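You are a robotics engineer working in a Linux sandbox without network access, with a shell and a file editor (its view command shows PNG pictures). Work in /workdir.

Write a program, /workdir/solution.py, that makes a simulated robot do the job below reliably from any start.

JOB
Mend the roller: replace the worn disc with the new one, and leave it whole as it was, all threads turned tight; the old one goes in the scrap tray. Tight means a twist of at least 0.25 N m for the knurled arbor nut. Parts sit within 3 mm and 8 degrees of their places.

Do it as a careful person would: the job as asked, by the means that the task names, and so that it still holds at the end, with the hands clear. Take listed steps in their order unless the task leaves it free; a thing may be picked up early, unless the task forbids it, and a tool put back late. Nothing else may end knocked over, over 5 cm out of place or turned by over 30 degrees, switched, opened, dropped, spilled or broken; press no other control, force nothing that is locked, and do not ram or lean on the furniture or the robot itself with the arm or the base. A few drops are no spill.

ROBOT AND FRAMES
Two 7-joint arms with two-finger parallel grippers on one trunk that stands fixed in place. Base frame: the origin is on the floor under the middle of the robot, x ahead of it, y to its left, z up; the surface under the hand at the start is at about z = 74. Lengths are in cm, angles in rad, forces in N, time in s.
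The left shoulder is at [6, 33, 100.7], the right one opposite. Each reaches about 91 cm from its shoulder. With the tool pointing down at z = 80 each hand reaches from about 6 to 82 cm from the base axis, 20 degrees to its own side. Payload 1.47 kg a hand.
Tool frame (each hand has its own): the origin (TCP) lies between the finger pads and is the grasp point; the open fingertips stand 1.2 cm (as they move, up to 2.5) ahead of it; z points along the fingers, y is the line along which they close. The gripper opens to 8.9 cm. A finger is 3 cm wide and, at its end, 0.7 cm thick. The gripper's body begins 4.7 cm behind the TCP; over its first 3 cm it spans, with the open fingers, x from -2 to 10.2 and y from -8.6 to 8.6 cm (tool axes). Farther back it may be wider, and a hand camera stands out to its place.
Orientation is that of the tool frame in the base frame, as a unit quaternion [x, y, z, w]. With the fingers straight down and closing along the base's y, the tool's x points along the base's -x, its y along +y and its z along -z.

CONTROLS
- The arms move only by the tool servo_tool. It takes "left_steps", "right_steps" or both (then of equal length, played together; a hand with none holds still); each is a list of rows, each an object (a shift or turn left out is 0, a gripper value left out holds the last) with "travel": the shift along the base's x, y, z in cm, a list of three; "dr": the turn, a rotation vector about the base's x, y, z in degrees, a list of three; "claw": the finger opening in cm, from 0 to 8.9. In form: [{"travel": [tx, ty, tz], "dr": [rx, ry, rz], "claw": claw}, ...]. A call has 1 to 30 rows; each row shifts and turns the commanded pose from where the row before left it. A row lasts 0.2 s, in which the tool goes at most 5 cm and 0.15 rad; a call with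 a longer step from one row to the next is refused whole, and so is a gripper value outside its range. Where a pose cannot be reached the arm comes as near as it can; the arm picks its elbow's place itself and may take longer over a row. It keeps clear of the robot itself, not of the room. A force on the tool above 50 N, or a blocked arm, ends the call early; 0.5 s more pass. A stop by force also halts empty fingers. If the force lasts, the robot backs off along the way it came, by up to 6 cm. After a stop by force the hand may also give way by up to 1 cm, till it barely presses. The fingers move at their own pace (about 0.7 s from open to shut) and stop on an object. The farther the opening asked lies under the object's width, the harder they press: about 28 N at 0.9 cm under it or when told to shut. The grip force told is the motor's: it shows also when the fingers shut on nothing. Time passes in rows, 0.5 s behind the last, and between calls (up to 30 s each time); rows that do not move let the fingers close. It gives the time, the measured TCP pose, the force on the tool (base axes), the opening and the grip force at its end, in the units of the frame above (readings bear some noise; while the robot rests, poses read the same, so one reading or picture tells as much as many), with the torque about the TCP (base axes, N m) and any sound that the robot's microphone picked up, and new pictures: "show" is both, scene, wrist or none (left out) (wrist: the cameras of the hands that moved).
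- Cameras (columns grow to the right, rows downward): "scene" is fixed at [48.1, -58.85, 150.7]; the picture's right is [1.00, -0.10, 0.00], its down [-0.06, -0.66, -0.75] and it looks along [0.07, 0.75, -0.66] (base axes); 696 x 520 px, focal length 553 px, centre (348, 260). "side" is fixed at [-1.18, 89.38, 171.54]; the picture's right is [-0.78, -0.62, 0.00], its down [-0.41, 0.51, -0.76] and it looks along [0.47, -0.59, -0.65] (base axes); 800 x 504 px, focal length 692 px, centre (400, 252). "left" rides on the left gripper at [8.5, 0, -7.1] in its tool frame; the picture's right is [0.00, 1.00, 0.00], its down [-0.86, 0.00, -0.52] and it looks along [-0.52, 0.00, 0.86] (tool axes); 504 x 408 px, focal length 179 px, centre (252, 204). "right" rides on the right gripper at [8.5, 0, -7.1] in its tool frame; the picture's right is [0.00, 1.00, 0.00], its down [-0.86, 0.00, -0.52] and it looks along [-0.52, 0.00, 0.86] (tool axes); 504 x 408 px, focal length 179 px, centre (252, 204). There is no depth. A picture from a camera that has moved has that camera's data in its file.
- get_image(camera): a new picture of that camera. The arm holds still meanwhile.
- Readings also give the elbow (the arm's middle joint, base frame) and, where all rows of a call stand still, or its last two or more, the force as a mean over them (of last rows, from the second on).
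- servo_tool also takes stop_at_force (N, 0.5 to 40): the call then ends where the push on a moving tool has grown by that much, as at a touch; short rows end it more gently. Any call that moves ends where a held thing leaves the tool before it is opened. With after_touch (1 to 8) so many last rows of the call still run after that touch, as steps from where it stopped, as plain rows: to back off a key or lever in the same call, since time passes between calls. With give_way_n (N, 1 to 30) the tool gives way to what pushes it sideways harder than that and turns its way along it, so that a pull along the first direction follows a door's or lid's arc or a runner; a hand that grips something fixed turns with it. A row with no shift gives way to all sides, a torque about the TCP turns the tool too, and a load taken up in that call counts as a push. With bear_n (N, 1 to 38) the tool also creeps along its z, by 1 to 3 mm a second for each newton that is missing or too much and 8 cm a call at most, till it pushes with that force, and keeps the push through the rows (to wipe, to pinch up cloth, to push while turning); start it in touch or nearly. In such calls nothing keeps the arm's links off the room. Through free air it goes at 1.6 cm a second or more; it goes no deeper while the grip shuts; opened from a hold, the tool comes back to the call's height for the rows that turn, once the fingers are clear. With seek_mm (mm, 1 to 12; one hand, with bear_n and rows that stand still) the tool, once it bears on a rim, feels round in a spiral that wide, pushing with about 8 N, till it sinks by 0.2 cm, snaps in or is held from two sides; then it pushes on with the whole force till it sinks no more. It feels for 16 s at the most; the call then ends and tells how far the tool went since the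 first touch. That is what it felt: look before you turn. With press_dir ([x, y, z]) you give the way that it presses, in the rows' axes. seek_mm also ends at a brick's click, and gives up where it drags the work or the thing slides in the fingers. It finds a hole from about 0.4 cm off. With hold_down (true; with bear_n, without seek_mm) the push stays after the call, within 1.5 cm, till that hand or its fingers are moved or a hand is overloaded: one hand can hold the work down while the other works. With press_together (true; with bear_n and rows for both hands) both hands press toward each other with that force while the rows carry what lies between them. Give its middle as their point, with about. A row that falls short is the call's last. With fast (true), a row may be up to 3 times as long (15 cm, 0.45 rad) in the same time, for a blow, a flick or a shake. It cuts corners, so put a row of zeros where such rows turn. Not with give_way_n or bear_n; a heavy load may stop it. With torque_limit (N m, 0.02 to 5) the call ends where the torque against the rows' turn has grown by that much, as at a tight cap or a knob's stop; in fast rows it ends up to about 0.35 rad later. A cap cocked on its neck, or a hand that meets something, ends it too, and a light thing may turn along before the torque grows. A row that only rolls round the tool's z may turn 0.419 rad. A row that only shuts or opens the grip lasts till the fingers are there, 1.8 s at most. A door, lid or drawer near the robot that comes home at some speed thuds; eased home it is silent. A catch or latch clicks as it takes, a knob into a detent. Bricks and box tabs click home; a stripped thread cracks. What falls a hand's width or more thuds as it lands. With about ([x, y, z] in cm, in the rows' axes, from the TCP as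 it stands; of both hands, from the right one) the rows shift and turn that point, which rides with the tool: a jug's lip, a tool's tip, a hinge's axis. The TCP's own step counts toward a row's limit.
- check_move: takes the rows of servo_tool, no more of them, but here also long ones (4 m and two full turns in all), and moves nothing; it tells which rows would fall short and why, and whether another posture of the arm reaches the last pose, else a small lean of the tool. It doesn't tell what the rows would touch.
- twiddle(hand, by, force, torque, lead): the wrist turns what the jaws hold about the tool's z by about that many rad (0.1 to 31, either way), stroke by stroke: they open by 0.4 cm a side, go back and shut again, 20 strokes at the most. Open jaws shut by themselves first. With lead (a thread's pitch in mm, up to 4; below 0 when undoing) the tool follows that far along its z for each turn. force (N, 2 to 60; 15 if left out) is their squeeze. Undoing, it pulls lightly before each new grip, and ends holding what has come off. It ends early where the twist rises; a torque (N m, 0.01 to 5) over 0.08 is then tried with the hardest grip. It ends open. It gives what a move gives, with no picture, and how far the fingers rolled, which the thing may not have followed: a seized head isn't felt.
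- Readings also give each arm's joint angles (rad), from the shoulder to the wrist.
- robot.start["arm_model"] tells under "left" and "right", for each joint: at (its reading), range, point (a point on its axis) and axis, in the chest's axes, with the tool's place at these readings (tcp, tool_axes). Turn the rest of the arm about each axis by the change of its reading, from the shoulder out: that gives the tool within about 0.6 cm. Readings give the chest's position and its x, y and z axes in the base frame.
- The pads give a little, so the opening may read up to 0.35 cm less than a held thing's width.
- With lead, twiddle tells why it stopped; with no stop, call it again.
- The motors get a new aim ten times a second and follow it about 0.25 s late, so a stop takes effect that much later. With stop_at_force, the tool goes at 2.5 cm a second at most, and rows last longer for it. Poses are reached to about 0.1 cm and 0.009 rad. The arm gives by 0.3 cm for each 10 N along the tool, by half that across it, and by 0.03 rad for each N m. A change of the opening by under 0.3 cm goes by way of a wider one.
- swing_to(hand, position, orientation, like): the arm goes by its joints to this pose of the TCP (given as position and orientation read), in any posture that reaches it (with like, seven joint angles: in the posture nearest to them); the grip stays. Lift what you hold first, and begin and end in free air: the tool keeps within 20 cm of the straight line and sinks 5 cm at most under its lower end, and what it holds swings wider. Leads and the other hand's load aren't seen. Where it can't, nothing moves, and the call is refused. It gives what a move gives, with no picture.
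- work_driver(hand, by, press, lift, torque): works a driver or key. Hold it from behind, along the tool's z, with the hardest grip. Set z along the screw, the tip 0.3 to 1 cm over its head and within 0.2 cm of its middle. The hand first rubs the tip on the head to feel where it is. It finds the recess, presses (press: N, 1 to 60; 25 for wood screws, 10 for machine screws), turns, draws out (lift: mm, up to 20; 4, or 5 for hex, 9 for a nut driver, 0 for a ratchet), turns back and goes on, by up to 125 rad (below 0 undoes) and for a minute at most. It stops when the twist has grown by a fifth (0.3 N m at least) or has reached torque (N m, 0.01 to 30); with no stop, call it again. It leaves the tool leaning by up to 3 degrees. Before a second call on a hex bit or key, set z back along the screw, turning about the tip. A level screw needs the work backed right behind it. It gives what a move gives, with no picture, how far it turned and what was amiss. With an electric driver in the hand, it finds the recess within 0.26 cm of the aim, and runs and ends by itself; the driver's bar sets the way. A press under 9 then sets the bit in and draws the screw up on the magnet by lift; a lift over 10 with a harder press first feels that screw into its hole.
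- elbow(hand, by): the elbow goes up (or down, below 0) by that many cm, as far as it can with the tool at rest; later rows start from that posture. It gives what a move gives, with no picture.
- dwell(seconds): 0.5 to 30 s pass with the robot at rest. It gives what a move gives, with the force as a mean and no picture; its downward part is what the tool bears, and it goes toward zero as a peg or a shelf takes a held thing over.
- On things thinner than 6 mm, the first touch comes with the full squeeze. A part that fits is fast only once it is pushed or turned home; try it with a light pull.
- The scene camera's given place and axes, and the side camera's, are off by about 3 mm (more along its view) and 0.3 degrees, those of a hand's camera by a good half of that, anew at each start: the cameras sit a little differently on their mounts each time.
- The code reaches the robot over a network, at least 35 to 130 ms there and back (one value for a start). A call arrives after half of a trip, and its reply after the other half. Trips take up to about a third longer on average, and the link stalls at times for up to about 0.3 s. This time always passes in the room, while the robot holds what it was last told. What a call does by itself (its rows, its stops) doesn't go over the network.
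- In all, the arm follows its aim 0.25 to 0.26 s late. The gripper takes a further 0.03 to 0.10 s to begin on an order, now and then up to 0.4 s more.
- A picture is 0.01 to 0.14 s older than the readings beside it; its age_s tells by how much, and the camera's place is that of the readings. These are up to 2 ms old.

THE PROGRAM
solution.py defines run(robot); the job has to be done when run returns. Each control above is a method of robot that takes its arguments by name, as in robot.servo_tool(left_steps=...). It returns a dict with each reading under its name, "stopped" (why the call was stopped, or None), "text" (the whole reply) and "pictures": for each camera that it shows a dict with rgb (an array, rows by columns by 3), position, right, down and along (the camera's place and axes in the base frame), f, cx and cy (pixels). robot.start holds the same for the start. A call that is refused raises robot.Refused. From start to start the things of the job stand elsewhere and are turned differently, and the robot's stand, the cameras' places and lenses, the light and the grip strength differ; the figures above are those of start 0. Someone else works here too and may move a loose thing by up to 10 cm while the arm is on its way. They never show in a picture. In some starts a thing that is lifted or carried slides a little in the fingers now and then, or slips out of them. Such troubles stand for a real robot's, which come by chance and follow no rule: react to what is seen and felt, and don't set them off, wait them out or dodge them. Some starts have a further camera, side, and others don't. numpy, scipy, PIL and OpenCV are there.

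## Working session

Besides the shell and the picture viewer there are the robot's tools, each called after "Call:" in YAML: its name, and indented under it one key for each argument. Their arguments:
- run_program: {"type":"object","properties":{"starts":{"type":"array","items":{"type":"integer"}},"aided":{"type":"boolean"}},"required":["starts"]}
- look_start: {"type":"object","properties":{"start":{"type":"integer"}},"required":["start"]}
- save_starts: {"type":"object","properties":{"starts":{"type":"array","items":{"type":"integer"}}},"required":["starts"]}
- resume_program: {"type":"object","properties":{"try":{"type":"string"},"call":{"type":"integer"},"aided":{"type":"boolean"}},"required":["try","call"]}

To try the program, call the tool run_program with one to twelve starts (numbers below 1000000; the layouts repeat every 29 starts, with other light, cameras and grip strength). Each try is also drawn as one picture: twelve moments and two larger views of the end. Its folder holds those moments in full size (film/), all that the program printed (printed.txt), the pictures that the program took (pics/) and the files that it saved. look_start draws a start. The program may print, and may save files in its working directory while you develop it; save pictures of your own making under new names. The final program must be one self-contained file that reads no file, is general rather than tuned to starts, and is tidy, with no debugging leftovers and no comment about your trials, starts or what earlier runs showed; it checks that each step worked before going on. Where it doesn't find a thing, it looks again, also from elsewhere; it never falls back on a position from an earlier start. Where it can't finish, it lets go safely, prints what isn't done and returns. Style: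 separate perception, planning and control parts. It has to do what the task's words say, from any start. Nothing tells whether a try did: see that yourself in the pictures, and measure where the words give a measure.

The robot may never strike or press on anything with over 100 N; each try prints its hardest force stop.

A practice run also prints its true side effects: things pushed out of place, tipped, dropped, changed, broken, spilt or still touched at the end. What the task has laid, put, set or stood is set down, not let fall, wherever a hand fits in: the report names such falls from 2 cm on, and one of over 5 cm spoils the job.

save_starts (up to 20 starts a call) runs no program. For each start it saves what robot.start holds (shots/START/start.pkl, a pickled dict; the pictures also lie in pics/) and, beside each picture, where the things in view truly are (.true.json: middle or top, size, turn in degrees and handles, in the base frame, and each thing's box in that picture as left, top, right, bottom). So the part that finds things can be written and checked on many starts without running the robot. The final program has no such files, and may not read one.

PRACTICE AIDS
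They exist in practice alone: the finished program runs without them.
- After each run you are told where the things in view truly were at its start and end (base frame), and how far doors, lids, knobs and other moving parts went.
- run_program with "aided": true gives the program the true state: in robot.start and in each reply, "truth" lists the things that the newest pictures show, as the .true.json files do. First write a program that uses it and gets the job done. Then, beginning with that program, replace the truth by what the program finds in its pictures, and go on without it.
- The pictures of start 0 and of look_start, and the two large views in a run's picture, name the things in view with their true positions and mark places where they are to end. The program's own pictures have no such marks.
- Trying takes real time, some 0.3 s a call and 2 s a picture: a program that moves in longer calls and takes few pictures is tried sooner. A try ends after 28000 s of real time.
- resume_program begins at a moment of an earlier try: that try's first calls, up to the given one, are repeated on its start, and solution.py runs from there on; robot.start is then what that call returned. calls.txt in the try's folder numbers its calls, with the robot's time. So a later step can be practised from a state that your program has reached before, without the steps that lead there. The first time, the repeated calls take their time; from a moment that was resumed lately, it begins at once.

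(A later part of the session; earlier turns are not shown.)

```bash
cd /workdir; grep -v " image \| dwell " runs/013_start0/log.txt | sed -n '235,420p' | cut -c1-200
```

```text
#197 t565 l 7r [0.66, 0.89, -3.27] g5.0 -> p[50.67, 36.34, 79.58] h3.4 lean[-0.1, 0.1] F[0.1, -0.2, -0.2] gap6.01 q7 -0.0  
     find disc r2.5 () {} -> [50.65, 36.3, 76.15] turn 27.6 tilt [0.0, -0.0] sup 0.74  TRUE [50.7, 36.3, 76.2] yaw 27 tilt 0
#200 t568 l 4r [-0.0, -0.04, -1.79] g5.0 -> p[50.59, 36.24, 77.75] h3.4 lean[-0.1, 0.1] F[-0.9, 0.8, -0.9] gap6.01 q7 -0.0  
     find disc r2.5 () {} -> [50.6, 36.28, 76.14] turn 27.1 tilt [0.0, -0.1] sup 0.76  TRUE [50.7, 36.3, 76.2] yaw 27 tilt 0
#203 t571 l 1r [0.0, 0.0, 0.0] claw 0.0 g- -> p[50.59, 36.25, 77.77] h3.4 lean[-0.0, 0.1] F[0.3, 0.8, 0.3] gap3.97 q7 -0.0  
     find disc r1.0 () {'coloured': False} -> [50.62, 36.26, 76.16] turn 27.1 tilt [0.0, -0.0] sup 0.77  TRUE [50.7, 36.3, 76.2] yaw 27 tilt 0
>> thread_on disc
#206 t575 l 11r [0.0, 0.0, 21.17] g- -> p[50.65, 36.22, 98.94] h3.4 lean[-0.0, 0.1] F[0.6, -0.3, -2.8] gap3.97 q7 -0.0  
#207 t579 l 13r [10.75, -23.2, 0.01] g- -> p[61.35, 13.08, 98.94] h-23.7 lean[-0.1, -0.1] F[0.7, -0.1, -1.9] gap3.97 q7 -0.0  
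     find disc r1.5 () {'height_sd': 0.4, 'tilt_sd': 0.1, 'coloured': False} -> [61.37, 13.07, 97.35] turn -0.3 tilt [0.4, 0.5] sup 0.78  TRUE [61.5, 13.0, 97.4] yaw 0 tilt 0
     held [0.03, -0.0, 1.62] -> ([0.03, -0.0, 1.62], '[61.38, 13.07, 97.35] turn -0.5 tilt [0.2, 0.2]')
#210 t582 l 4r [0.06, -0.06, -1.7] g5.0 -> p[61.32, 12.98, 97.17] h-23.1 lean[0.2, -0.2] F[0.7, 0.1, -2.4] gap3.97 q7 -0.0  
#211 t584 l 8r [0.09, 0.04, -1.5] g4.0 -> p[61.45, 12.96, 95.72] h-23.2 lean[-0.2, 0.3] F[0.1, -0.3, -1.8] gap3.97 q7 -0.0  
#212 t586 l 9r [-0.04, 0.06, -0.8] g4.0 -> p[61.47, 13.11, 94.93] h-23.1 lean[0.3, 0.3] F[0.4, 0.5, -2.3] gap3.97 q7 -0.0  
#213 t590 l 20r [-0.06, -0.09, -1.36] g5.0 -> p[61.41, 13.05, 94.23] h-23.2 lean[0.1, -0.0] F[0.4, 0.2, -1.3] gap3.97 q7 -0.0 STOP stopped in row 13 (left hand): the force on the tool changed by as mu
#215 t593 l 7r [-0.03, -0.02, 2.0] g8.0 -> p[61.48, 13.06, 96.32] h-23.2 lean[0.1, -0.0] F[0.2, -0.3, -1.8] gap3.97 q7 -0.0  
#216 t594 l 4r [0.0, 0.0, 0.95] g8.0 -> p[61.43, 13.09, 97.28] h-23.2 lean[0.1, -0.0] F[0.2, 0.9, -2.6] gap3.97 q7 -0.0  
     find disc r1.5 () {'height_sd': 0.4, 'tilt_sd': 0.1, 'coloured': False} -> [61.46, 13.09, 95.62] turn -0.0 tilt [0.1, 0.4] sup 0.77  TRUE [61.5, 13.0, 95.7] yaw 0 tilt 0
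     held [0.03, -0.0, 1.62] -> ([0.03, -0.0, 1.62], '[61.46, 13.09, 95.62] turn -0.1 tilt [-0.0, 0.2]')
#219 t596 l 1r [-0.09, -0.11, 0.03] g5.0 -> p[61.33, 12.97, 97.28] h-23.2 lean[0.1, -0.0] F[-0.1, -1.1, -1.2] gap3.97 q7 -0.0  
#220 t599 l 9r [0.01, 0.02, -1.61] g4.0 -> p[61.37, 12.99, 95.61] h-22.8 lean[0.1, 0.3] F[0.0, 0.5, -1.8] gap3.97 q7 -0.0  
#221 t601 l 7r [-0.03, -0.0, -0.69] g4.0 -> p[61.38, 12.99, 94.98] h-22.8 lean[0.2, 0.3] F[-0.8, 0.1, -1.6] gap3.97 q7 -0.0  
#222 t606 l 21r [-0.04, -0.0, -1.41] g5.0 -> p[61.38, 13.0, 93.48] h-23.0 lean[0.1, -0.1] F[0.0, 1.6, -1.3] gap3.97 q7 -0.0  
#224 t609 l 7r [0.0, 0.0, -2.0] g8.0 -> p[61.38, 13.0, 91.5] h-22.8 lean[0.0, -0.0] F[-0.2, 1.8, -1.2] gap3.97 q7 -0.0  
#225 t611 l 7r [-0.0, 0.04, -2.0] g8.0 -> p[61.4, 13.0, 89.52] h-23.0 lean[-0.0, -0.2] F[-0.4, 0.2, -1.9] gap3.97 q7 -0.0  
#226 t612 l 3r [0.0, 0.0, -0.65] g8.0 -> p[61.4, 13.02, 88.73] h-22.8 lean[-0.0, -0.2] F[0.5, 0.7, -2.7] gap3.97 q7 -0.0  
#227 t613 l 1r [0.0, 0.0, 0.14] g8.0 -> p[61.38, 13.04, 88.93] h-22.8 lean[-0.0, -0.2] F[-0.4, -0.4, -2.2] gap3.97 q7 -0.0  
#228 t616 l 11r [0.0, 0.0, -1.06] g6.0 -> p[61.39, 13.06, 88.35] h-22.8 lean[-0.0, -0.2] F[0.3, -0.4, -0.8] gap3.97 q7 -0.0 STOP stopped in row 11 (left hand): the force on the tool changed by as much
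#229 t617 l 1r [0.0, 0.0, 0.0] claw 5.4 g- -> p[61.4, 13.06, 88.37] h-22.8 lean[-0.0, -0.2] F[0.2, 0.7, -0.6] gap5.40 q7 -0.0  
>> feel_top 86.75 0.55
#230 t618 l 4r [0.0, 0.0, 1.71] g10.0 -> p[61.39, 13.07, 90.07] h-22.8 lean[-0.0, -0.2] F[0.4, 0.8, -1.0] gap5.40 q7 -0.0  
#231 t619 l 1r [0.0, 0.0, 0.0] claw 2.8 g- -> p[61.4, 13.08, 90.08] h-23.3 lean[0.1, -0.2] F[0.0, -0.3, -0.5] gap2.79 q7 -0.0  
#232 t620 l 1r [0.04, -0.07, 0.0] g5.0 -> p[61.47, 12.98, 90.1] h-19.5 lean[0.0, 0.2] F[0.5, 0.1, -0.1] gap2.79 q7 0.0  
#233 t621 l 1r [-0.03, 0.03, -0.22] g4.0 -> p[61.33, 12.96, 89.87] h-20.1 lean[-0.0, -0.2] F[1.4, 0.0, 0.0] gap2.79 q7 0.0  
#234 t624 l 12r [0.11, 0.05, -1.14] g4.0 -> p[61.47, 12.94, 89.28] h-20.0 lean[0.0, 0.1] F[0.3, -0.5, 0.8] gap2.79 q7 0.0 STOP stopped in row 10 (left hand): the force on the tool changed by as much a
#235 t624 l 2r [0.0, 0.0, 0.6] g10.0 -> p[61.43, 12.98, 89.86] h-20.0 lean[0.1, 0.1] F[0.8, 0.0, 0.3] gap2.79 q7 0.0  
     top 86.75
>> put_on spacer
>> pick left spacer
#236 t626 l 4r [0.0, 0.0, 9.09] g- -> p[61.47, 13.0, 98.93] h-20.0 lean[0.1, -0.0] F[1.3, 0.3, 0.0] gap2.79 q7 0.0  
#237 t631 l 21r [-0.95, 15.98, 0.02] claw 6.0 g- -> p[60.48, 28.99, 98.98] h91.6 lean[-0.1, -0.4] F[0.0, 0.0, -0.3] gap6.01 q7 1.6  
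#238 t637 l 30r [0.04, -0.01, -14.57] g5.0 -> p[60.45, 29.05, 84.24] h91.9 lean[-0.2, -0.1] F[-1.0, -0.4, 0.5] gap6.01 q7 1.6  
#239 t639 l 3r [0.0, -0.0, -1.46] g5.0 -> p[60.52, 28.99, 82.78] h91.9 lean[-0.1, -0.1] F[-1.3, 0.5, -0.2] gap6.01 q7 1.6  
     find spacer r2.5 () {} -> [60.56, 29.02, 74.96] turn -8.4 tilt [-0.0, 0.1] sup 0.88  TRUE [60.5, 29.1, 75.0] yaw -9 tilt 0
#242 t642 l 9r [0.05, 0.02, -4.38] g5.0 -> p[60.5, 29.0, 78.38] h91.5 lean[-0.1, 0.4] F[-0.6, -0.5, 0.6] gap6.01 q7 1.6  
     find spacer r2.5 () {} -> [60.54, 28.99, 74.96] turn -8.6 tilt [0.0, 0.0] sup 0.84  TRUE [60.5, 29.1, 75.0] yaw -9 tilt 0
#245 t645 l 4r [0.05, -0.01, -1.8] g5.0 -> p[60.63, 28.96, 76.6] h91.5 lean[0.2, -0.1] F[1.2, -1.1, 0.2] gap6.01 q7 1.6  
     find spacer r2.5 () {} -> [60.52, 28.98, 74.94] turn -8.0 tilt [0.0, 0.0] sup 0.87  TRUE [60.5, 29.1, 75.0] yaw -9 tilt 0
#248 t648 l 2r [-0.12, -0.0, 0.0] g5.0 -> p[60.51, 29.01, 76.57] h91.9 lean[-0.2, -0.2] F[-0.7, 0.7, -0.2] gap6.01 q7 1.6  
#249 t650 l 1r [0.0, 0.0, 0.0] claw 0.0 g- -> p[60.51, 29.0, 76.57] h91.9 lean[-0.2, -0.2] F[-0.2, 0.0, -0.5] gap3.95 q7 1.6  
     find spacer r1.0 () {'coloured': False} -> [60.52, 28.97, 74.93] turn -8.5 tilt [0.1, 0.0] sup 0.78  TRUE [60.5, 29.1, 75.0] yaw -9 tilt 0
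>> thread_on spacer
#252 t654 l 12r [0.0, 0.0, 22.38] g- -> p[60.44, 28.97, 98.96] h91.9 lean[-0.2, -0.2] F[-0.1, 0.6, -0.4] gap3.95 q7 1.6  
#253 t659 l 21r [1.02, -15.96, -0.01] g- -> p[61.49, 13.05, 98.96] h-19.8 lean[-0.2, 0.2] F[0.0, -0.2, -0.8] gap3.95 q7 0.0  
#254 t660 l 2r [-0.03, -0.04, -0.87] g5.0 -> p[61.41, 13.04, 98.12] h-19.2 lean[-0.1, 0.1] F[-0.2, 0.4, 0.4] gap3.95 q7 0.0  
     find spacer r1.5 () {'height_sd': 0.4, 'tilt_sd': 0.1, 'coloured': False} -> [61.38, 13.05, 96.47] turn 0.6 tilt [0.5, -0.0] sup 0.79  TRUE [61.5, 13.0, 96.6] yaw 0 tilt 0
     held [-0.02, 0.01, 1.64] -> ([-0.02, 0.0, 1.64], '[61.4, 13.03, 96.5] turn 0.5 tilt [0.0, 0.0]')
#257 t663 l 5r [0.04, -0.03, -2.05] g5.0 -> p[61.54, 12.9, 96.05] h-19.7 lean[0.2, 0.1] F[-0.7, 0.0, -0.2] gap3.95 q7 0.0  
#258 t665 l 8r [-0.08, 0.1, -1.56] g4.0 -> p[61.48, 12.97, 94.6] h-19.7 lean[-0.2, 0.2] F[-0.4, 0.1, 1.0] gap3.95 q7 0.0  
#259 t668 l 9r [-0.02, 0.03, -0.86] g4.0 -> p[61.45, 13.03, 93.69] h-19.7 lean[-0.2, 0.2] F[-0.4, 0.0, 0.5] gap3.95 q7 0.0  
#260 t672 l 19r [0.01, -0.03, -1.3] g5.0 -> p[61.43, 13.04, 92.39] h-19.7 lean[0.4, 0.1] F[-1.2, -0.2, -0.6] gap3.95 q7 0.0  
#262 t675 l 7r [0.0, 0.0, -2.0] g8.0 -> p[61.44, 13.01, 90.3] h-19.7 lean[0.4, 0.1] F[-0.2, 0.0, 0.1] gap3.95 q7 0.0  
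#263 t676 l 2r [0.0, 0.0, -0.41] g8.0 -> p[61.44, 13.01, 89.94] h-19.7 lean[0.4, 0.1] F[-1.0, 0.4, -0.8] gap3.95 q7 0.0  
#264 t679 l 11r [0.0, 0.0, -1.05] g6.0 -> p[61.45, 12.99, 89.38] h-19.7 lean[0.4, 0.1] F[-0.6, -1.1, 0.6] gap3.95 q7 0.0 STOP stopped in row 10 (left hand): the force on the tool changed by as much as
#265 t680 l 1r [0.0, 0.0, 0.0] claw 5.4 g- -> p[61.45, 13.0, 89.38] h-19.7 lean[0.4, 0.1] F[0.3, -0.4, 0.1] gap5.36 q7 0.0  
>> feel_top 87.75 0.55
#266 t681 l 4r [0.0, 0.0, 1.7] g10.0 -> p[61.42, 13.02, 91.11] h-19.7 lean[0.4, 0.1] F[0.0, 0.3, 0.5] gap5.36 q7 0.0  
#267 t682 l 1r [0.0, 0.0, 0.0] claw 2.8 g- -> p[61.46, 13.03, 91.04] h-19.7 lean[0.4, 0.1] F[-0.4, 0.3, 0.4] gap2.77 q7 0.0  
#268 t683 l 1r [-0.02, -0.02, 0.04] g5.0 -> p[61.47, 13.03, 91.06] h-19.7 lean[-0.2, 0.0] F[-0.5, -0.6, -0.1] gap2.77 q7 0.0  
#269 t684 l 1r [-0.03, -0.02, -0.18] g4.0 -> p[61.46, 13.04, 90.96] h-20.1 lean[-0.2, 0.2] F[-0.5, -0.7, -0.8] gap2.77 q7 0.0  
#270 t687 l 13r [-0.02, -0.03, -1.23] g4.0 -> p[61.43, 12.93, 90.29] h-19.7 lean[0.3, -0.1] F[0.0, 0.1, 1.1] gap2.77 q7 0.0 STOP stopped in row 12 (left hand): the force on the tool changed by as much
#271 t688 l 2r [0.0, 0.0, 0.6] g10.0 -> p[61.42, 12.94, 90.89] h-19.7 lean[0.4, 0.1] F[0.5, 0.7, -0.6] gap2.77 q7 0.0  
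     top 87.76
>> put_on disc
>> pick left disc
#272 t689 l 3r [0.0, 0.0, 8.06] g- -> p[61.38, 12.94, 98.97] h-19.7 lean[0.5, -0.1] F[0.4, -0.6, 0.0] gap2.77 q7 0.0  
#273 t695 l 24r [-13.33, -8.89, -0.02] claw 6.0 g- -> p[48.05, 3.99, 99.01] h-142.3 lean[0.4, 0.0] F[-0.5, -0.3, 1.1] gap5.95 q7 -1.8  
#274 t701 l 30r [0.0, 0.05, -14.6] g5.0 -> p[48.08, 4.06, 84.29] h-142.3 lean[-0.1, 0.1] F[0.2, 0.6, -0.6] gap5.95 q7 -1.8  
#275 t703 l 3r [0.0, 0.01, -1.46] g5.0 -> p[48.08, 4.07, 82.73] h-142.3 lean[-0.1, 0.1] F[0.1, -0.5, -0.3] gap5.95 q7 -1.8  
     find disc r2.5 () {} -> [48.08, 4.06, 76.17] turn -1.7 tilt [0.1, 0.1] sup 0.81  TRUE [48.0, 4.0, 76.2] yaw -2 tilt 0
#278 t706 l 7r [0.03, -0.02, -3.13] g5.0 -> p[48.05, 4.03, 79.65] h-142.3 lean[-0.1, 0.1] F[-0.1, 0.1, 0.0] gap5.95 q7 -1.7  
     find disc r2.5 () {} -> [48.07, 4.04, 76.17] turn -2.2 tilt [0.2, 0.1] sup 0.82  TRUE [48.0, 4.0, 76.2] yaw -2 tilt 0
#281 t709 l 4r [0.01, 0.01, -1.87] g5.0 -> p[47.98, 4.03, 77.76] h-142.7 lean[0.2, 0.2] F[0.6, 0.2, 0.2] gap5.95 q7 -1.7  
     find disc r2.5 () {} -> [48.06, 4.05, 76.17] turn -2.4 tilt [0.1, 0.0] sup 0.84  TRUE [48.0, 4.0, 76.2] yaw -2 tilt 0
#284 t711 l 1r [0.07, -0.0, 0.04] g5.0 -> p[48.1, 4.05, 77.75] h-142.7 lean[0.2, 0.2] F[-0.1, -0.6, -0.1] gap5.95 q7 -1.7  
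#285 t712 l 1r [-0.04, -0.0, 0.07] g5.0 -> p[48.11, 4.05, 77.87] h-142.2 lean[-0.4, 0.2] F[-0.9, -0.2, 0.0] gap5.95 q7 -1.7  
#286 t714 l 1r [0.0, 0.0, 0.0] claw 0.0 g- -> p[48.12, 4.07, 77.85] h-142.0 lean[-0.4, -0.3] F[-0.1, -0.3, 0.4] gap3.93 q7 -1.7  
     find disc r1.0 () {'coloured': False} -> [48.06, 4.04, 76.16] turn -1.4 tilt [0.1, 0.1] sup 0.84  TRUE [48.0, 4.0, 76.2] yaw -2 tilt 0
>> thread_on disc
#289 t718 l 11r [0.0, 0.0, 21.1] g- -> p[48.09, 4.04, 98.95] h-142.0 lean[-0.4, -0.3] F[-0.1, -0.3, -3.0] gap3.93 q7 -1.8  
#290 t724 l 23r [13.29, 8.99, 0.0] g- -> p[61.38, 13.14, 99.0] h-20.8 lean[0.2, -0.2] F[-0.1, -0.1, -2.2] gap3.93 q7 0.0  
     find disc r1.5 () {'height_sd': 0.4, 'tilt_sd': 0.1, 'coloured': False} -> [61.41, 13.09, 97.23] turn -0.9 tilt [0.3, 0.1] sup 0.80  TRUE [61.5, 13.1, 97.3] yaw -1 tilt 0
     held [0.05, 0.0, 1.69] -> ([0.06, 0.0, 1.69], '[61.43, 13.08, 97.26] turn -0.8 tilt [0.1, 0.0]')
#293 t726 l 4r [0.01, -0.08, -1.61] g5.0 -> p[61.4, 13.0, 97.3] h-19.8 lean[0.2, -0.2] F[-0.5, 0.2, -2.1] gap3.93 q7 0.0  
#294 t729 l 8r [-0.02, 0.03, -1.56] g4.0 -> p[61.38, 13.0, 95.8] h-19.8 lean[0.2, -0.2] F[-0.2, -0.3, -2.8] gap3.93 q7 0.0  
#295 t731 l 9r [-0.0, 0.03, -0.81] g4.0 -> p[61.41, 13.05, 95.05] h-20.2 lean[0.3, -0.1] F[-0.2, 0.3, -2.3] gap3.93 q7 0.0  
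#296 t736 l 21r [-0.03, -0.02, -1.41] g5.0 -> p[61.41, 13.02, 93.58] h-20.1 lean[0.3, -0.2] F[0.9, -0.5, -1.8] gap3.93 q7 0.0  
#298 t739 l 5r [0.0, 0.0, -1.45] g8.0 -> p[61.38, 13.05, 92.12] h-20.1 lean[0.3, -0.2] F[-0.3, 0.8, -2.3] gap3.93 q7 0.0  
#299 t741 l 10r [0.0, 0.0, -0.98] g6.0 -> p[61.38, 13.03, 91.65] h-20.2 lean[0.3, -0.2] F[0.0, -0.7, -1.7] gap3.93 q7 0.0 STOP stopped in row 10 (left hand): the force on the tool changed by as much a
#300 t742 l 1r [0.0, 0.0, 0.0] claw 5.4 g- -> p[61.39, 13.03, 91.67] h-20.2 lean[0.3, -0.2] F[-0.1, -0.1, 0.3] gap5.40 q7 0.0  
>> feel_top 89.96 0.56
#301 t744 l 4r [0.0, 0.0, 1.62] g10.0 -> p[61.46, 12.97, 93.27] h-20.2 lean[0.3, -0.2] F[0.3, -0.3, -0.1] gap5.40 q7 0.0  
#302 t745 l 1r [0.0, 0.0, 0.0] claw 2.8 g- -> p[61.45, 12.97, 93.27] h-20.2 lean[0.3, -0.2] F[0.6, -0.3, 0.1] gap2.80 q7 0.0  
#303 t746 l 1r [-0.01, 0.04, 0.02] g5.0 -> p[61.45, 12.97, 93.27] h-19.6 lean[0.5, -0.1] F[-0.6, 0.1, -0.3] gap2.80 q7 0.0  
#304 t746 l 1r [-0.01, 0.04, -0.18] g4.0 -> p[61.37, 13.14, 93.02] h-19.6 lean[-0.1, -0.1] F[0.5, 0.7, 0.2] gap2.80 q7 0.0  
#305 t749 l 11r [0.07, -0.13, -1.09] g4.0 -> p[61.48, 12.99, 92.48] h-20.0 lean[-0.1, 0.4] F[0.4, 0.9, 1.1] gap2.80 q7 0.0 STOP stopped in row 10 (left hand): the force on the tool changed by as much 
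#306 t750 l 2r [0.0, 0.0, 0.6] g10.0 -> p[61.4, 13.01, 93.09] h-20.0 lean[-0.1, 0.4] F[0.3, -0.3, -0.3] gap2.80 q7 0.0  
     top 89.95
>> put_on flange
>> pick left flange
#307 t751 l 2r [0.0, 0.0, 5.86] g- -> p[61.4, 12.94, 98.77] h-20.0 lean[-0.2, 0.3] F[-0.7, -0.7, 0.0] gap2.80 q7 0.0  
#308 t755 l 15r [-13.93, 9.05, 0.18] claw 7.4 g- -> p[47.55, 22.1, 99.13] h56.9 lean[0.3, 0.0] F[-0.3, -0.5, -0.6] gap7.39 q7 1.2  
#309 t761 l 30r [-0.08, -0.1, -14.71] g5.0 -> p[47.48, 22.11, 84.4] h56.8 lean[-0.4, 0.0] F[0.5, -0.5, 0.6] gap7.39 q7 1.2  
#310 t763 l 3r [-0.01, -0.01, -1.47] g5.0 -> p[47.48, 22.09, 82.93] h56.8 lean[-0.4, 0.0] F[-0.4, -0.3, -0.2] gap7.39 q7 1.3  
     find flange r2.5 () {} -> [47.45, 22.02, 74.97] turn 17.6 tilt [0.0, 0.1] sup 0.77  TRUE [47.5, 22.1, 75.0] yaw 16 tilt 0
#313 t767 l 10r [-0.04, -0.06, -4.75] g5.0 -> p[47.52, 21.98, 78.25] h57.2 lean[0.0, 0.0] F[-0.1, 0.0, 0.8] gap7.39 q7 1.3  
     find flange r2.5 () {} -> [47.47, 22.01, 74.95] turn 16.2 tilt [0.0, -0.0] sup 0.81  TRUE [47.5, 22.1, 75.0] yaw 16 tilt 0
#316 t770 l 4r [-0.04, 0.03, -1.85] g5.0 -> p[47.48, 22.08, 76.46] h56.8 lean[-0.1, 0.1] F[0.4, -0.6, -0.7] gap7.39 q7 1.3  
     find flange r2.5 () {} -> [47.45, 22.01, 74.94] turn 16.3 tilt [0.0, -0.1] sup 0.80  TRUE [47.5, 22.1, 75.0] yaw 16 tilt 0
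#319 t772 l 2r [-0.03, -0.07, -0.07] g5.0 -> p[47.46, 21.97, 76.36] h56.8 lean[0.0, 0.0] F[0.1, -0.6, 0.6] gap7.39 q7 1.3  
#320 t773 l 1r [-0.01, 0.04, 0.04] g5.0 -> p[47.46, 21.97, 76.36] h57.3 lean[0.0, 0.0] F[-0.9, -0.3, 0.1] gap7.39 q7 1.3  
#321 t775 l 1r [0.0, 0.0, 0.0] claw 0.0 g- -> p[47.47, 21.97, 76.36] h57.3 lean[-0.1, 0.1] F[-0.3, -1.5, 0.4] gap5.38 q7 1.3  
     find flange r1.0 () {'coloured': False} -> [47.48, 21.99, 74.93] turn 16.3 tilt [0.0, -0.0] sup 0.79  TRUE [47.5, 22.1, 75.0] yaw 16 tilt 0
>> thread_on flange
#324 t779 l 12r [0.0, 0.0, 22.59] g- -> p[47.5, 21.99, 98.98] h57.3 lean[-0.1, 0.1] F[0.1, 0.4, -1.7] gap5.38 q7 1.3  
#325 t783 l 15r [13.92, -8.97, -0.03] g- -> p[61.37, 13.0, 98.97] h-18.9 lean[-0.2, -0.1] F[0.4, 0.0, -1.5] gap5.38 q7 0.1  
#326 t784 l 3r [0.05, 0.02, -1.09] g5.0 -> p[61.4, 13.12, 97.91] h-18.9 lean[0.3, -0.2] F[-0.4, 0.0, -1.1] gap5.38 q7 0.1  
     find flange r1.5 () {'height_sd': 0.4, 'tilt_sd': 0.1, 'coloured': False} -> [61.4, 13.11, 96.44] turn 0.0 tilt [0.1, -0.0] sup 0.71  TRUE [61.5, 13.1, 96.5] yaw 0 tilt 0
     held [0.02, 0.01, 1.43] -> ([0.02, 0.0, 1.43], '[61.41, 13.11, 96.46] turn 0.1 tilt [-0.1, 0.2]')
#329 t787 l 5r [0.03, -0.1, -2.0] g5.0 -> p[61.48, 12.99, 95.96] h-19.2 lean[0.2, 0.2] F[0.1, -0.3, -2.1] gap5.38 q7 0.1  
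#330 t789 l 9r [-0.06, 0.03, -1.67] g4.0 -> p[61.36, 12.96, 94.21] h-19.2 lean[0.2, 0.2] F[0.4, -0.8, -2.0] gap5.38 q7 0.1  
#331 t791 l 7r [0.06, 0.06, -0.67] g4.0 -> p[61.4, 12.97, 93.49] h-18.6 lean[0.0, 0.2] F[0.4, 0.3, -1.6] gap5.38 q7 0.1  
#332 t795 l 13r [0.02, 0.05, -0.85] g5.0 -> p[61.42, 13.04, 92.75] h-18.6 lean[-0.1, -0.3] F[0.0, -0.2, -2.2] gap5.38 q7 0.1 STOP stopped in row 13 (left hand): the force on the tool changed by as muc
#334 t798 l 7r [0.0, 0.0, 2.0] g8.0 -> p[61.46, 13.01, 94.93] h-18.6 lean[-0.1, -0.3] F[-0.1, 0.3, -1.1] gap5.38 q7 0.1  
#335 t799 l 4r [0.0, 0.0, 0.96] g8.0 -> p[61.43, 13.04, 95.84] h-18.6 lean[-0.1, -0.3] F[-0.3, 0.7, -1.9] gap5.38 q7 0.1  
     find flange r1.5 () {'height_sd': 0.4, 'tilt_sd': 0.1, 'coloured': False} -> [61.43, 13.04, 94.37] turn 0.0 tilt [0.2, 0.2] sup 0.78  TRUE [61.6, 13.0, 94.5] yaw 0 tilt 0
     held [0.02, 0.0, 1.43] -> ([0.02, 0.0, 1.43], '[61.45, 13.03, 94.39] turn 0.1 tilt [0.1, 0.4]')
#338 t802 l 1r [-0.01, -0.03, 0.07] g5.0 -> p[61.45, 12.95, 95.91] h-18.6 lean[0.0, 0.2] F[0.2, 0.6, -1.3] gap5.38 q7 0.1  
#339 t804 l 9r [-0.03, 0.07, -1.62] g4.0 -> p[61.46, 13.13, 94.3] h-18.6 lean[0.0, 0.2] F[-0.5, -0.3, -1.3] gap5.38 q7 0.1  
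#340 t806 l 8r [-0.04, -0.11, -0.76] g4.0 -> p[61.34, 13.05, 93.49] h-18.6 lean[0.5, -0.3] F[0.0, 0.1, -1.2] gap5.38 q7 0.1  
#341 t810 l 13r [0.08, -0.03, -0.85] g5.0 -> p[61.43, 13.0, 92.77] h-18.6 lean[0.0, 0.2] F[-0.4, 0.9, -2.5] gap5.38 q7 0.1 STOP stopped in row 13 (left hand): the force on the tool changed by as much 
#343 t813 l 7r [0.0, 0.0, 2.0] g8.0 -> p[61.4, 13.05, 94.88] h-18.6 lean[0.0, 0.2] F[0.7, -0.8, -1.3] gap5.38 q7 0.1  
#344 t814 l 4r [0.0, 0.0, 1.01] g8.0 -> p[61.44, 13.07, 95.86] h-18.6 lean[0.0, 0.2] F[-0.3, -0.2, -1.2] gap5.38 q7 0.1  
     find flange r1.5 () {'height_sd': 0.4, 'tilt_sd': 0.1, 'coloured': False} -> [61.44, 13.07, 94.45] turn 0.4 tilt [0.1, -0.4] sup 0.77  TRUE [61.6, 13.0, 94.5] yaw 0 tilt 0
     held [0.02, 0.0, 1.43] -> ([0.02, 0.0, 1.43], '[61.46, 13.07, 94.47] turn 0.5 tilt [0.0, -0.2]')
#347 t817 l 1r [-0.02, -0.06, -0.01] g5.0 -> p[61.42, 12.98, 95.84] h-17.2 lean[0.0, 0.2] F[0.6, 0.5, -2.7] gap5.38 q7 0.1  
#348 t819 l 8r [-0.0, 0.03, -1.55] g4.0 -> p[61.43, 12.95, 94.33] h-17.2 lean[-0.1, -0.3] F[0.0, 1.1, -1.4] gap5.38 q7 0.1  
#349 t821 l 8r [-0.01, 0.06, -0.79] g4.0 -> p[61.44, 13.05, 93.57] h-17.2 lean[0.0, 0.2] F[0.1, -0.3, -2.3] gap5.38 q7 0.1  
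#350 t824 l 14r [-0.02, -0.04, -0.93] g5.0 -> p[61.38, 13.04, 92.54] h-16.7 lean[0.0, 0.2] F[0.2, -1.0, -0.6] gap5.38 q7 0.1  
#352 t828 l 7r [0.0, 0.0, -0.68] g6.0 -> p[61.41, 13.03, 92.36] h-16.7 lean[0.0, 0.2] F[0.2, -1.0, 0.5] gap5.38 q7 0.1 STOP stopped in row 7 (left hand): the force on the tool changed by as much as w 
#353 t829 l 1r [0.0, 0.0, 0.0] claw 6.8 g- -> p[61.41, 13.04, 92.36] h-16.7 lean[0.0, 0.2] F[0.5, -0.4, 0.2] gap6.77 q7 0.1  
>> feel_top 90.95 0.55
#354 t830 l 4r [0.0, 0.0, 1.92] g10.0 -> p[61.42, 13.05, 94.3] h-16.8 lean[0.1, 0.2] F[0.0, -0.5, -0.4] gap6.77 q7 0.1  
#355 t831 l 1r [0.0, 0.0, 0.0] claw 2.8 g- -> p[61.42, 13.05, 94.29] h-16.7 lean[0.0, 0.2] F[0.3, 0.5, 0.1] gap2.80 q7 0.1  
#356 t832 l 1r [0.02, -0.04, -0.01] g5.0 -> p[61.5, 12.93, 94.29] h-19.8 lean[0.1, -0.4] F[0.6, 0.3, 1.0] gap2.80 q7 0.0  
#357 t833 l 1r [-0.06, 0.08, -0.21] g4.0 -> p[61.41, 13.05, 94.09] h-20.1 lean[0.0, 0.2] F[0.9, -0.1, -0.5] gap2.80 q7 0.0  
#358 t836 l 12r [0.03, -0.04, -1.16] g4.0 -> p[61.39, 13.03, 93.46] h-19.7 lean[0.0, 0.2] F[0.0, -0.1, 1.2] gap2.80 q7 0.0 STOP stopped in row 10 (left hand): the force on the tool changed by as much 
#359 t837 l 2r [0.0, 0.0, 0.6] g10.0 -> p[61.42, 13.09, 94.03] h-19.7 lean[0.1, 0.1] F[-0.1, -0.2, 0.0] gap2.80 q7 0.0  
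     top 90.93
>> put_on nut
>> pick left nut
#360 t838 l 2r [0.0, 0.0, 4.92] g- -> p[61.4, 13.07, 99.05] h-19.7 lean[0.1, 0.1] F[-0.7, 0.1, 0.3] gap2.80 q7 0.0  
#361 t840 l 9r [-18.43, -0.6, -0.1] claw 6.0 g- -> p[42.92, 12.5, 98.87] h-65.1 lean[0.0, -0.2] F[-0.2, -0.2, 0.2] gap5.98 q7 -0.7  
#362 t847 l 30r [0.04, -0.02, -14.92] g5.0 -> p[42.95, 12.5, 83.86] h-65.0 lean[-0.2, -0.0] F[-0.1, 0.1, 0.5] gap5.98 q7 -0.6  
#363 t848 l 2r [0.0, -0.0, -0.99] g5.0 -> p[42.98, 12.52, 82.93] h-65.0 lean[-0.2, -0.0] F[-0.5, 0.8, 0.0] gap5.98 q7 -0.6  
     find nut r2.5 () {} -> [42.93, 12.52, 75.96] turn 0.9 tilt [0.1, -0.1] sup 0.83  TRUE [43.0, 12.4, 76.0] yaw -5 tilt 0
#366 t851 l 8r [-0.05, -0.0, -3.53] g5.0 -> p[42.91, 12.47, 79.38] h-65.0 lean[-0.2, -0.0] F[0.1, 0.5, 0.4] gap5.98 q7 -0.6  
     find nut r2.5 () {} -> [42.95, 12.5, 75.97] turn 3.0 tilt [0.2, -0.1] sup 0.84  TRUE [43.0, 12.4, 76.0] yaw -5 tilt 0
#369 t854 l 6r [0.05, 0.03, -2.54] g5.0 -> p[42.94, 12.63, 76.8] h-65.0 lean[0.4, -0.1] F[0.6, 0.9, 0.6] gap5.98 q7 -0.5  
     find nut r2.5 () {} -> [42.93, 12.53, 75.99] turn -1.3 tilt [0.1, -0.1] sup 0.85  TRUE [43.0, 12.4, 76.0] yaw -5 tilt 0
#372 t857 l 1r [-0.02, -0.09, 0.01] g5.0 -> p[42.98, 12.49, 76.81] h-64.9 lean[-0.1, -0.1] F[0.4, 0.2, 0.6] gap5.98 q7 -0.6  
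#373 t858 l 1r [-0.05, 0.04, 0.03] g5.0 -> p[42.86, 12.51, 76.93] h-64.9 lean[-0.1, -0.1] F[-0.1, 0.3, -0.3] gap5.98 q7 -0.6  
#374 t859 l 1r [0.0, 0.0, 0.0] claw 0.0 g- -> p[42.87, 12.51, 76.94] h-65.0 lean[-0.2, 0.4] F[0.0, 0.0, 1.0] gap4.00 q7 -0.5  
     find nut r1.0 () {'coloured': False} -> [42.89, 12.46, 76.02] turn -0.5 tilt [0.0, -0.1] sup 0.84  TRUE [42.9, 12.4, 76.0] yaw -6 tilt 0
>> thread_on nut
#377 t864 l 12r [0.0, 0.0, 22.01] g- -> p[42.91, 12.58, 98.98] h-65.0 lean[-0.2, 0.4] F[-0.8, -0.1, -1.2] gap4.00 q7 -0.7  
#378 t866 l 10r [18.48, 0.45, -0.03] g- -> p[61.32, 13.02, 98.94] h-20.1 lean[-0.2, 0.2] F[-0.2, 0.1, -2.0] gap4.00 q7 0.0  
#379 t867 l 2r [0.07, 0.01, -0.56] g5.0 -> p[61.35, 13.0, 98.35] h-19.6 lean[-0.2, 0.2] F[-0.3, 0.2, -1.1] gap4.00 q7 0.0  
     find nut r1.5 () {'height_sd': 0.4, 'tilt_sd': 0.1, 'coloured': False} -> [61.41, 12.97, 97.4] turn -14.9 tilt [0.1, -0.0] sup 0.82  TRUE [61.5, 13.0, 97.4] yaw -20 tilt 0
     held [0.06, 0.0, 0.92] -> ([0.06, 0.0, 0.92], '[61.4, 12.97, 97.39] turn 1.3 tilt [-0.1, -0.1]')
#382 t870 l 4r [0.04, 0.04, -1.94] g5.0 -> p[61.42, 12.97, 96.43] h-19.6 lean[-0.1, 0.1] F[0.0, 0.3, -1.7] gap4.00 q7 0.0  
#383 t871 l 1r [-0.03, 0.06, -0.16] g4.0 -> p[61.41, 13.1, 96.3] h-20.1 lean[-0.2, -0.4] F[0.0, -0.4, -1.5] gap4.00 q7 0.0  
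#384 t872 l 2r [-0.02, -0.07, -0.18] g4.0 -> p[61.38, 12.93, 96.08] h-19.6 lean[-0.4, 0.4] F[0.2, 0.7, -1.6] gap4.00 q7 0.1  
#385 t875 l 14r [0.01, 0.1, -0.96] g5.0 -> p[61.39, 13.09, 95.14] h-20.0 lean[0.1, -0.1] F[0.5, 0.3, -2.1] gap4.00 q7 0.0  
#387 t878 l 8r [0.0, 0.0, -0.78] g6.0 -> p[61.39, 13.02, 94.97] h-20.0 lean[0.1, -0.1] F[-1.0, -0.8, 0.0] gap4.00 q7 0.0 STOP stopped in row 7 (left hand): the force on the tool changed by as much as 
#388 t879 l 1r [0.0, 0.0, 0.0] claw 5.4 g- -> p[61.39, 13.02, 94.96] h-20.0 lean[0.1, -0.1] F[0.5, 1.0, -0.5] gap5.43 q7 0.0  
```

```bash
cd /workdir; grep -v " image \| dwell " runs/013_start0/log.txt | sed -n '420,470p' | cut -c1-260; grep -n "twiddle" runs/013_start0/log.txt | cut -c1-420; cat runs/013_start0/printed.txt; ls runs/013_start0 | grep -v pkl
```

```text
#388 t879 l 1r [0.0, 0.0, 0.0] claw 5.4 g- -> p[61.39, 13.02, 94.96] h-20.0 lean[0.1, -0.1] F[0.5, 1.0, -0.5] gap5.43 q7 0.0  
>> feel_top 94.05 0.65
#389 t881 l 5r [0.0, 0.0, 2.42] g10.0 -> p[61.35, 13.05, 97.4] h-20.0 lean[0.1, -0.1] F[0.0, -0.3, 0.4] gap5.43 q7 0.0  
#390 t882 l 1r [0.0, 0.0, 0.0] claw 2.8 g- -> p[61.35, 13.04, 97.39] h-20.0 lean[0.1, -0.1] F[-1.0, -0.1, -0.2] gap2.84 q7 0.0  
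#391 t883 l 1r [0.09, -0.03, -0.01] g5.0 -> p[61.47, 13.04, 97.37] h-20.0 lean[0.1, -0.1] F[-0.2, 0.5, 0.1] gap2.84 q7 0.0  
#392 t884 l 1r [-0.03, -0.03, -0.19] g4.0 -> p[61.48, 13.03, 97.17] h-19.5 lean[-0.4, -0.1] F[-0.5, 1.0, 0.2] gap2.84 q7 0.0  
#393 t887 l 13r [-0.04, -0.02, -1.24] g4.0 -> p[61.47, 13.04, 96.52] h-20.1 lean[0.1, -0.1] F[0.3, 0.0, 1.4] gap2.84 q7 0.0 STOP stopped in row 10 (left hand): the force on the tool changed by as much as  
#394 t888 l 2r [0.0, 0.0, 0.6] g10.0 -> p[61.41, 13.05, 97.13] h-20.1 lean[0.1, -0.1] F[0.0, 0.0, 0.2] gap2.84 q7 0.0  
     top 93.99
>> tighten nut
#395 t889 l 1r [0.0, 0.0, 0.0] claw 5.4 g- -> p[61.41, 13.05, 97.14] h-20.1 lean[0.1, -0.1] F[-0.1, -0.5, 1.0] gap5.48 q7 0.0  
#396 t890 l 5r [0.03, -0.04, -2.1] g5.0 -> p[61.5, 13.04, 95.02] h-19.6 lean[0.2, 0.3] F[-0.3, -0.3, -0.5] gap5.48 q7 0.1  
#397 t955 l twiddle 31.0 g- -> p[61.49, 12.99, 94.6] h170.1 lean[-0.3, 0.0] F[-0.8, 0.8, -0.6] gap6.03 q7 -2.8  fingers rolled: 18.675 | strokes: 7
>> feel_top 93.75 1.3
#398 t957 l 5r [0.0, 0.0, 2.48] g10.0 -> p[61.48, 13.0, 97.1] h170.1 lean[-0.3, 0.0] F[0.4, -0.8, -0.1] gap6.03 q7 -2.8  
#399 t963 l 30r [-0.04, 0.01, 0.0] g- -> p[61.49, 12.98, 97.1] h-22.0 lean[-0.3, -0.4] F[0.4, 0.4, -0.6] gap6.03 q7 -0.0  
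#400 t964 l 2r [-0.0, 0.0, 0.0] g- -> p[61.5, 13.01, 97.09] h-20.1 lean[-0.3, -0.4] F[0.4, 0.8, -0.2] gap6.03 q7 0.0  
#401 t966 l 1r [0.0, 0.0, 0.0] claw 2.8 g- -> p[61.5, 13.01, 97.09] h-20.1 lean[-0.3, -0.4] F[0.3, 0.4, 0.2] gap2.85 q7 0.0  
#402 t966 l 1r [-0.06, -0.0, -0.01] g5.0 -> p[61.47, 13.03, 97.06] h-19.6 lean[0.1, 0.1] F[0.3, -0.9, -0.2] gap2.85 q7 0.0  
#403 t967 l 1r [-0.03, -0.02, -0.18] g4.0 -> p[61.44, 12.93, 96.95] h-20.0 lean[-0.1, 0.1] F[-0.4, 1.1, -0.3] gap2.85 q7 0.0  
#404 t970 l 20r [-0.0, 0.08, -1.97] g4.0 -> p[61.42, 12.94, 96.0] h-19.9 lean[-0.1, 0.1] F[0.0, -0.4, 1.1] gap2.85 q7 0.0 STOP stopped in row 13 (left hand): the force on the tool changed by as much as  
#405 t971 l 2r [0.0, 0.0, 0.6] g10.0 -> p[61.39, 12.96, 96.61] h-19.9 lean[-0.1, 0.1] F[0.1, 1.2, 0.5] gap2.85 q7 0.0  
     top 93.47
#406 t972 l 1r [0.0, 0.0, 0.0] claw 5.4 g- -> p[61.39, 12.96, 96.62] h-19.9 lean[-0.1, 0.1] F[-0.8, 0.6, 0.4] gap5.43 q7 0.0  
#407 t974 l 5r [0.05, 0.05, -2.1] g5.0 -> p[61.39, 13.03, 94.53] h-19.9 lean[-0.1, 0.1] F[-0.1, 0.4, 0.3] gap5.43 q7 0.0  
#408 t1038 l twiddle 31.0 g- -> p[61.49, 12.99, 94.05] h160.4 lean[-0.3, 0.4] F[-0.3, 0.5, 0.3] gap5.98 q7 -2.9  fingers rolled: 18.85 | strokes: 7
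>> feel_top 93.2 1.3
#409 t1039 l 5r [0.0, 0.0, 2.48] g10.0 -> p[61.39, 12.99, 96.56] h160.4 lean[-0.2, 0.4] F[-0.1, 0.0, -0.3] gap5.98 q7 -3.0  
#410 t1046 l 30r [0.05, 0.02, 0.0] g- -> p[61.51, 13.04, 96.48] h-26.6 lean[0.2, -0.2] F[-0.3, -0.2, 0.2] gap5.98 q7 -0.1  
#411 t1047 l 4r [0.0, 0.0, 0.0] g- -> p[61.45, 12.98, 96.49] h-19.9 lean[0.1, 0.1] F[0.5, 0.6, -0.6] gap5.98 q7 0.0  
#412 t1048 l 1r [0.0, 0.0, 0.0] claw 2.8 g- -> p[61.45, 12.98, 96.49] h-19.9 lean[0.1, 0.1] F[0.7, -0.9, 0.2] gap2.81 q7 0.0  
#413 t1049 l 1r [-0.01, 0.03, 0.04] g5.0 -> p[61.45, 12.98, 96.49] h-19.9 lean[0.1, 0.1] F[-0.9, 0.2, -0.3] gap2.81 q7 0.0  
#414 t1050 l 1r [-0.01, 0.03, -0.16] g4.0 -> p[61.46, 13.11, 96.45] h-19.9 lean[-0.4, -0.2] F[0.2, -0.4, -0.2] gap2.81 q7 0.0  
#415 t1053 l 21r [-0.02, -0.1, -2.02] g4.0 -> p[61.44, 13.07, 95.49] h-19.9 lean[-0.0, -0.2] F[-0.3, -0.9, 0.4] gap2.81 q7 0.0 STOP stopped in row 13 (left hand): the force on the tool changed by as much as  
#416 t1054 l 2r [0.0, 0.0, 0.6] g10.0 -> p[61.4, 13.09, 96.03] h-19.9 lean[0.1, -0.4] F[-0.5, 0.3, 0.4] gap2.81 q7 0.0  
     top 92.96
#417 t1056 l 1r [0.0, 0.0, 0.0] claw 5.4 g- -> p[61.5, 13.03, 96.02] h-19.9 lean[0.2, 0.2] F[-0.1, 0.5, -0.5] gap5.40 q7 0.0  
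#418 t1057 l 5r [-0.06, -0.02, -2.01] g5.0 -> p[61.42, 13.16, 94.04] h-19.9 lean[0.1, -0.4] F[-0.1, -0.3, 0.3] gap5.40 q7 0.0  
#419 t1073 l twiddle 31.0 g- -> p[61.46, 13.01, 94.11] h-45.2 lean[0.0, -0.0] F[0.4, 0.1, -0.1] gap5.97 q7 -0.4 STOP the twist at the wrist rose to the torque asked for fingers rolled: 1.082 | strokes: 2
>> feel_top 93.26 1.3
#420 t1075 l 5r [0.0, 0.0, 2.48] g10.0 -> p[61.44, 13.02, 96.62] h-45.2 lean[0.0, -0.0] F[0.0, 0.0, 0.2] gap5.97 q7 -0.4  
#421 t1077 l 5r [-0.0, -0.01, 0.0] g- -> p[61.5, 12.99, 96.61] h-19.6 lean[-0.1, -0.1] F[-0.1, 1.0, -0.3] gap5.97 q7 0.0  
#422 t1078 l 1r [0.0, 0.0, 0.0] claw 2.8 g- -> p[61.51, 13.0, 96.61] h-19.6 lean[-0.1, -0.1] F[-0.2, 0.1, -0.6] gap2.73 q7 0.0  
#423 t1078 l 1r [-0.07, 0.01, -0.02] g5.0 -> p[61.43, 13.01, 96.59] h-20.1 lean[-0.1, -0.1] F[0.1, -0.3, 0.5] gap2.73 q7 0.0  
#424 t1079 l 1r [0.01, -0.0, -0.2] g4.0 -> p[61.41, 13.0, 96.41] h-19.6 lean[0.5, -0.1] F[-0.6, -0.2, 0.0] gap2.73 q7 0.0  
#425 t1082 l 20r [0.03, 0.01, -1.92] g4.0 -> p[61.41, 13.03, 95.49] h-19.7 lean[-0.0, 0.5] F[-0.9, 0.0, 1.1] gap2.73 q7 0.0 STOP stopped in row 13 (left hand): the force on the tool changed by as much as  
#426 t1084 l 2r [0.0, 0.0, 0.6] g10.0 -> p[61.41, 13.03, 96.05] h-19.6 lean[0.1, 0.5] F[0.7, -0.3, -0.1] gap2.73 q7 0.0  
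     top 92.96
>> leave
#427 t1085 l 2r [0.0, 0.0, 2.9] g- -> p[61.43, 13.04, 98.97] h-19.6 lean[-0.0, 0.5] F[-0.1, -0.3, -0.7] gap2.73 q7 0.0  
#428 t1088 l 15r [-31.43, 24.96, 13.03] g- -> p[29.94, 38.01, 111.99] h11.6 lean[0.5, -0.3] F[-0.2, -0.2, 0.8] gap2.73 q7 0.1  
53:#29 t127 l twiddle -31.0 g- -> p[61.55, 13.02, 94.35] h160.0 lean[-0.1, -0.8] F[0.8, -0.2, -0.9] gap5.74 q7 3.0  fingers rolled: -15.708 | strokes: 6
66:#40 t212 l twiddle -25.9 g- -> p[61.48, 13.0, 94.88] h160.5 lean[0.4, -0.2] F[0.3, -0.1, 0.5] gap5.78 q7 3.0  fingers rolled: -15.708 | strokes: 6
86:#58 t274 l twiddle -9.7 g- -> p[61.48, 13.04, 95.56] h139.5 lean[-0.0, -0.1] F[0.1, -1.0, -1.3] gap3.80 q7 2.7 STOP it has come off its thread and is still held fingers rolled: -9.076 | strokes: 4
108:#78 t328 l twiddle -4.0 g- -> p[61.66, 13.07, 95.29] h28.2 lean[0.1, 0.1] F[-0.1, -0.1, 0.0] gap6.03 q7 0.8  fingers rolled: -3.997 | strokes: 3
526:#397 t955 l twiddle 31.0 g- -> p[61.49, 12.99, 94.6] h170.1 lean[-0.3, 0.0] F[-0.8, 0.8, -0.6] gap6.03 q7 -2.8  fingers rolled: 18.675 | strokes: 7
539:#408 t1038 l twiddle 31.0 g- -> p[61.49, 12.99, 94.05] h160.4 lean[-0.3, 0.4] F[-0.3, 0.5, 0.3] gap5.98 q7 -2.9  fingers rolled: 18.85 | strokes: 7
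552:#419 t1073 l twiddle 31.0 g- -> p[61.46, 13.01, 94.11] h-45.2 lean[0.0, -0.0] F[0.4, 0.1, -0.1] gap5.97 q7 -0.4 STOP the twist at the wrist rose to the torque asked for fingers rolled: 1.082 | strokes: 2
The roller is mended and tight, and the worn disc is in the tray.
calls.txt
film
film.png
log.txt
pics
printed.txt
solution.py
```

```bash
cd /workdir; ls runs; for d in runs/*; do echo $d; grep -h "twiddle\|torque" $d/printed.txt 2>/dev/null | grep -v ft_torque | head -8 | cut -c1-300; done | head -90
```

```text
004_start0
005_start0
006_start0
007_start23
008_start0
009_start0
010_start0
013_start0
runs/004_start0
runs/005_start0
twiddle t 73.0 p [61.54, 12.98, 94.28] e [ -0.35  -0.71 -49.9 ] F [-0.2, 0.1, -0.2] T [0.02, -0.02, -0.02] gap 6.03 gf 0.1 stop 
twiddle t 135.9 p [61.49, 13.0, 94.74] e [ -0.12  -0.58 -29.8 ] F [0.0, 0.0, 1.1] T [-0.03, 0.02, 0.05] gap 6.03 gf 0.0 stop 
twiddle t 181.3 p [61.51, 13.04, 95.45] e [  0.35  -0.7  -39.52] F [-0.5, -0.2, -1.8] T [0.01, -0.02, -0.02] gap 4.0 gf 28.2 stop it has come off its thread and is still held
runs/006_start0
runs/007_start23
runs/008_start0
runs/009_start0
runs/010_start0
runs/013_start0
```

```bash
cd /workdir; ls dev; wc -l runs/00[89]*/printed.txt runs/010*/printed.txt; cut -c1-170 runs/010_start0/printed.txt | head -120
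```

```text
__pycache__
col.py
geo.py
kin.py
mont.py
ortho.py
rect.py
t_fit.py
t_fit2.py
t_plan.py
t_survey.py
tail.py
xlib.py
0 runs/008_start0/printed.txt
0 runs/009_start0/printed.txt
0 runs/010_start0/printed.txt
0 total
```

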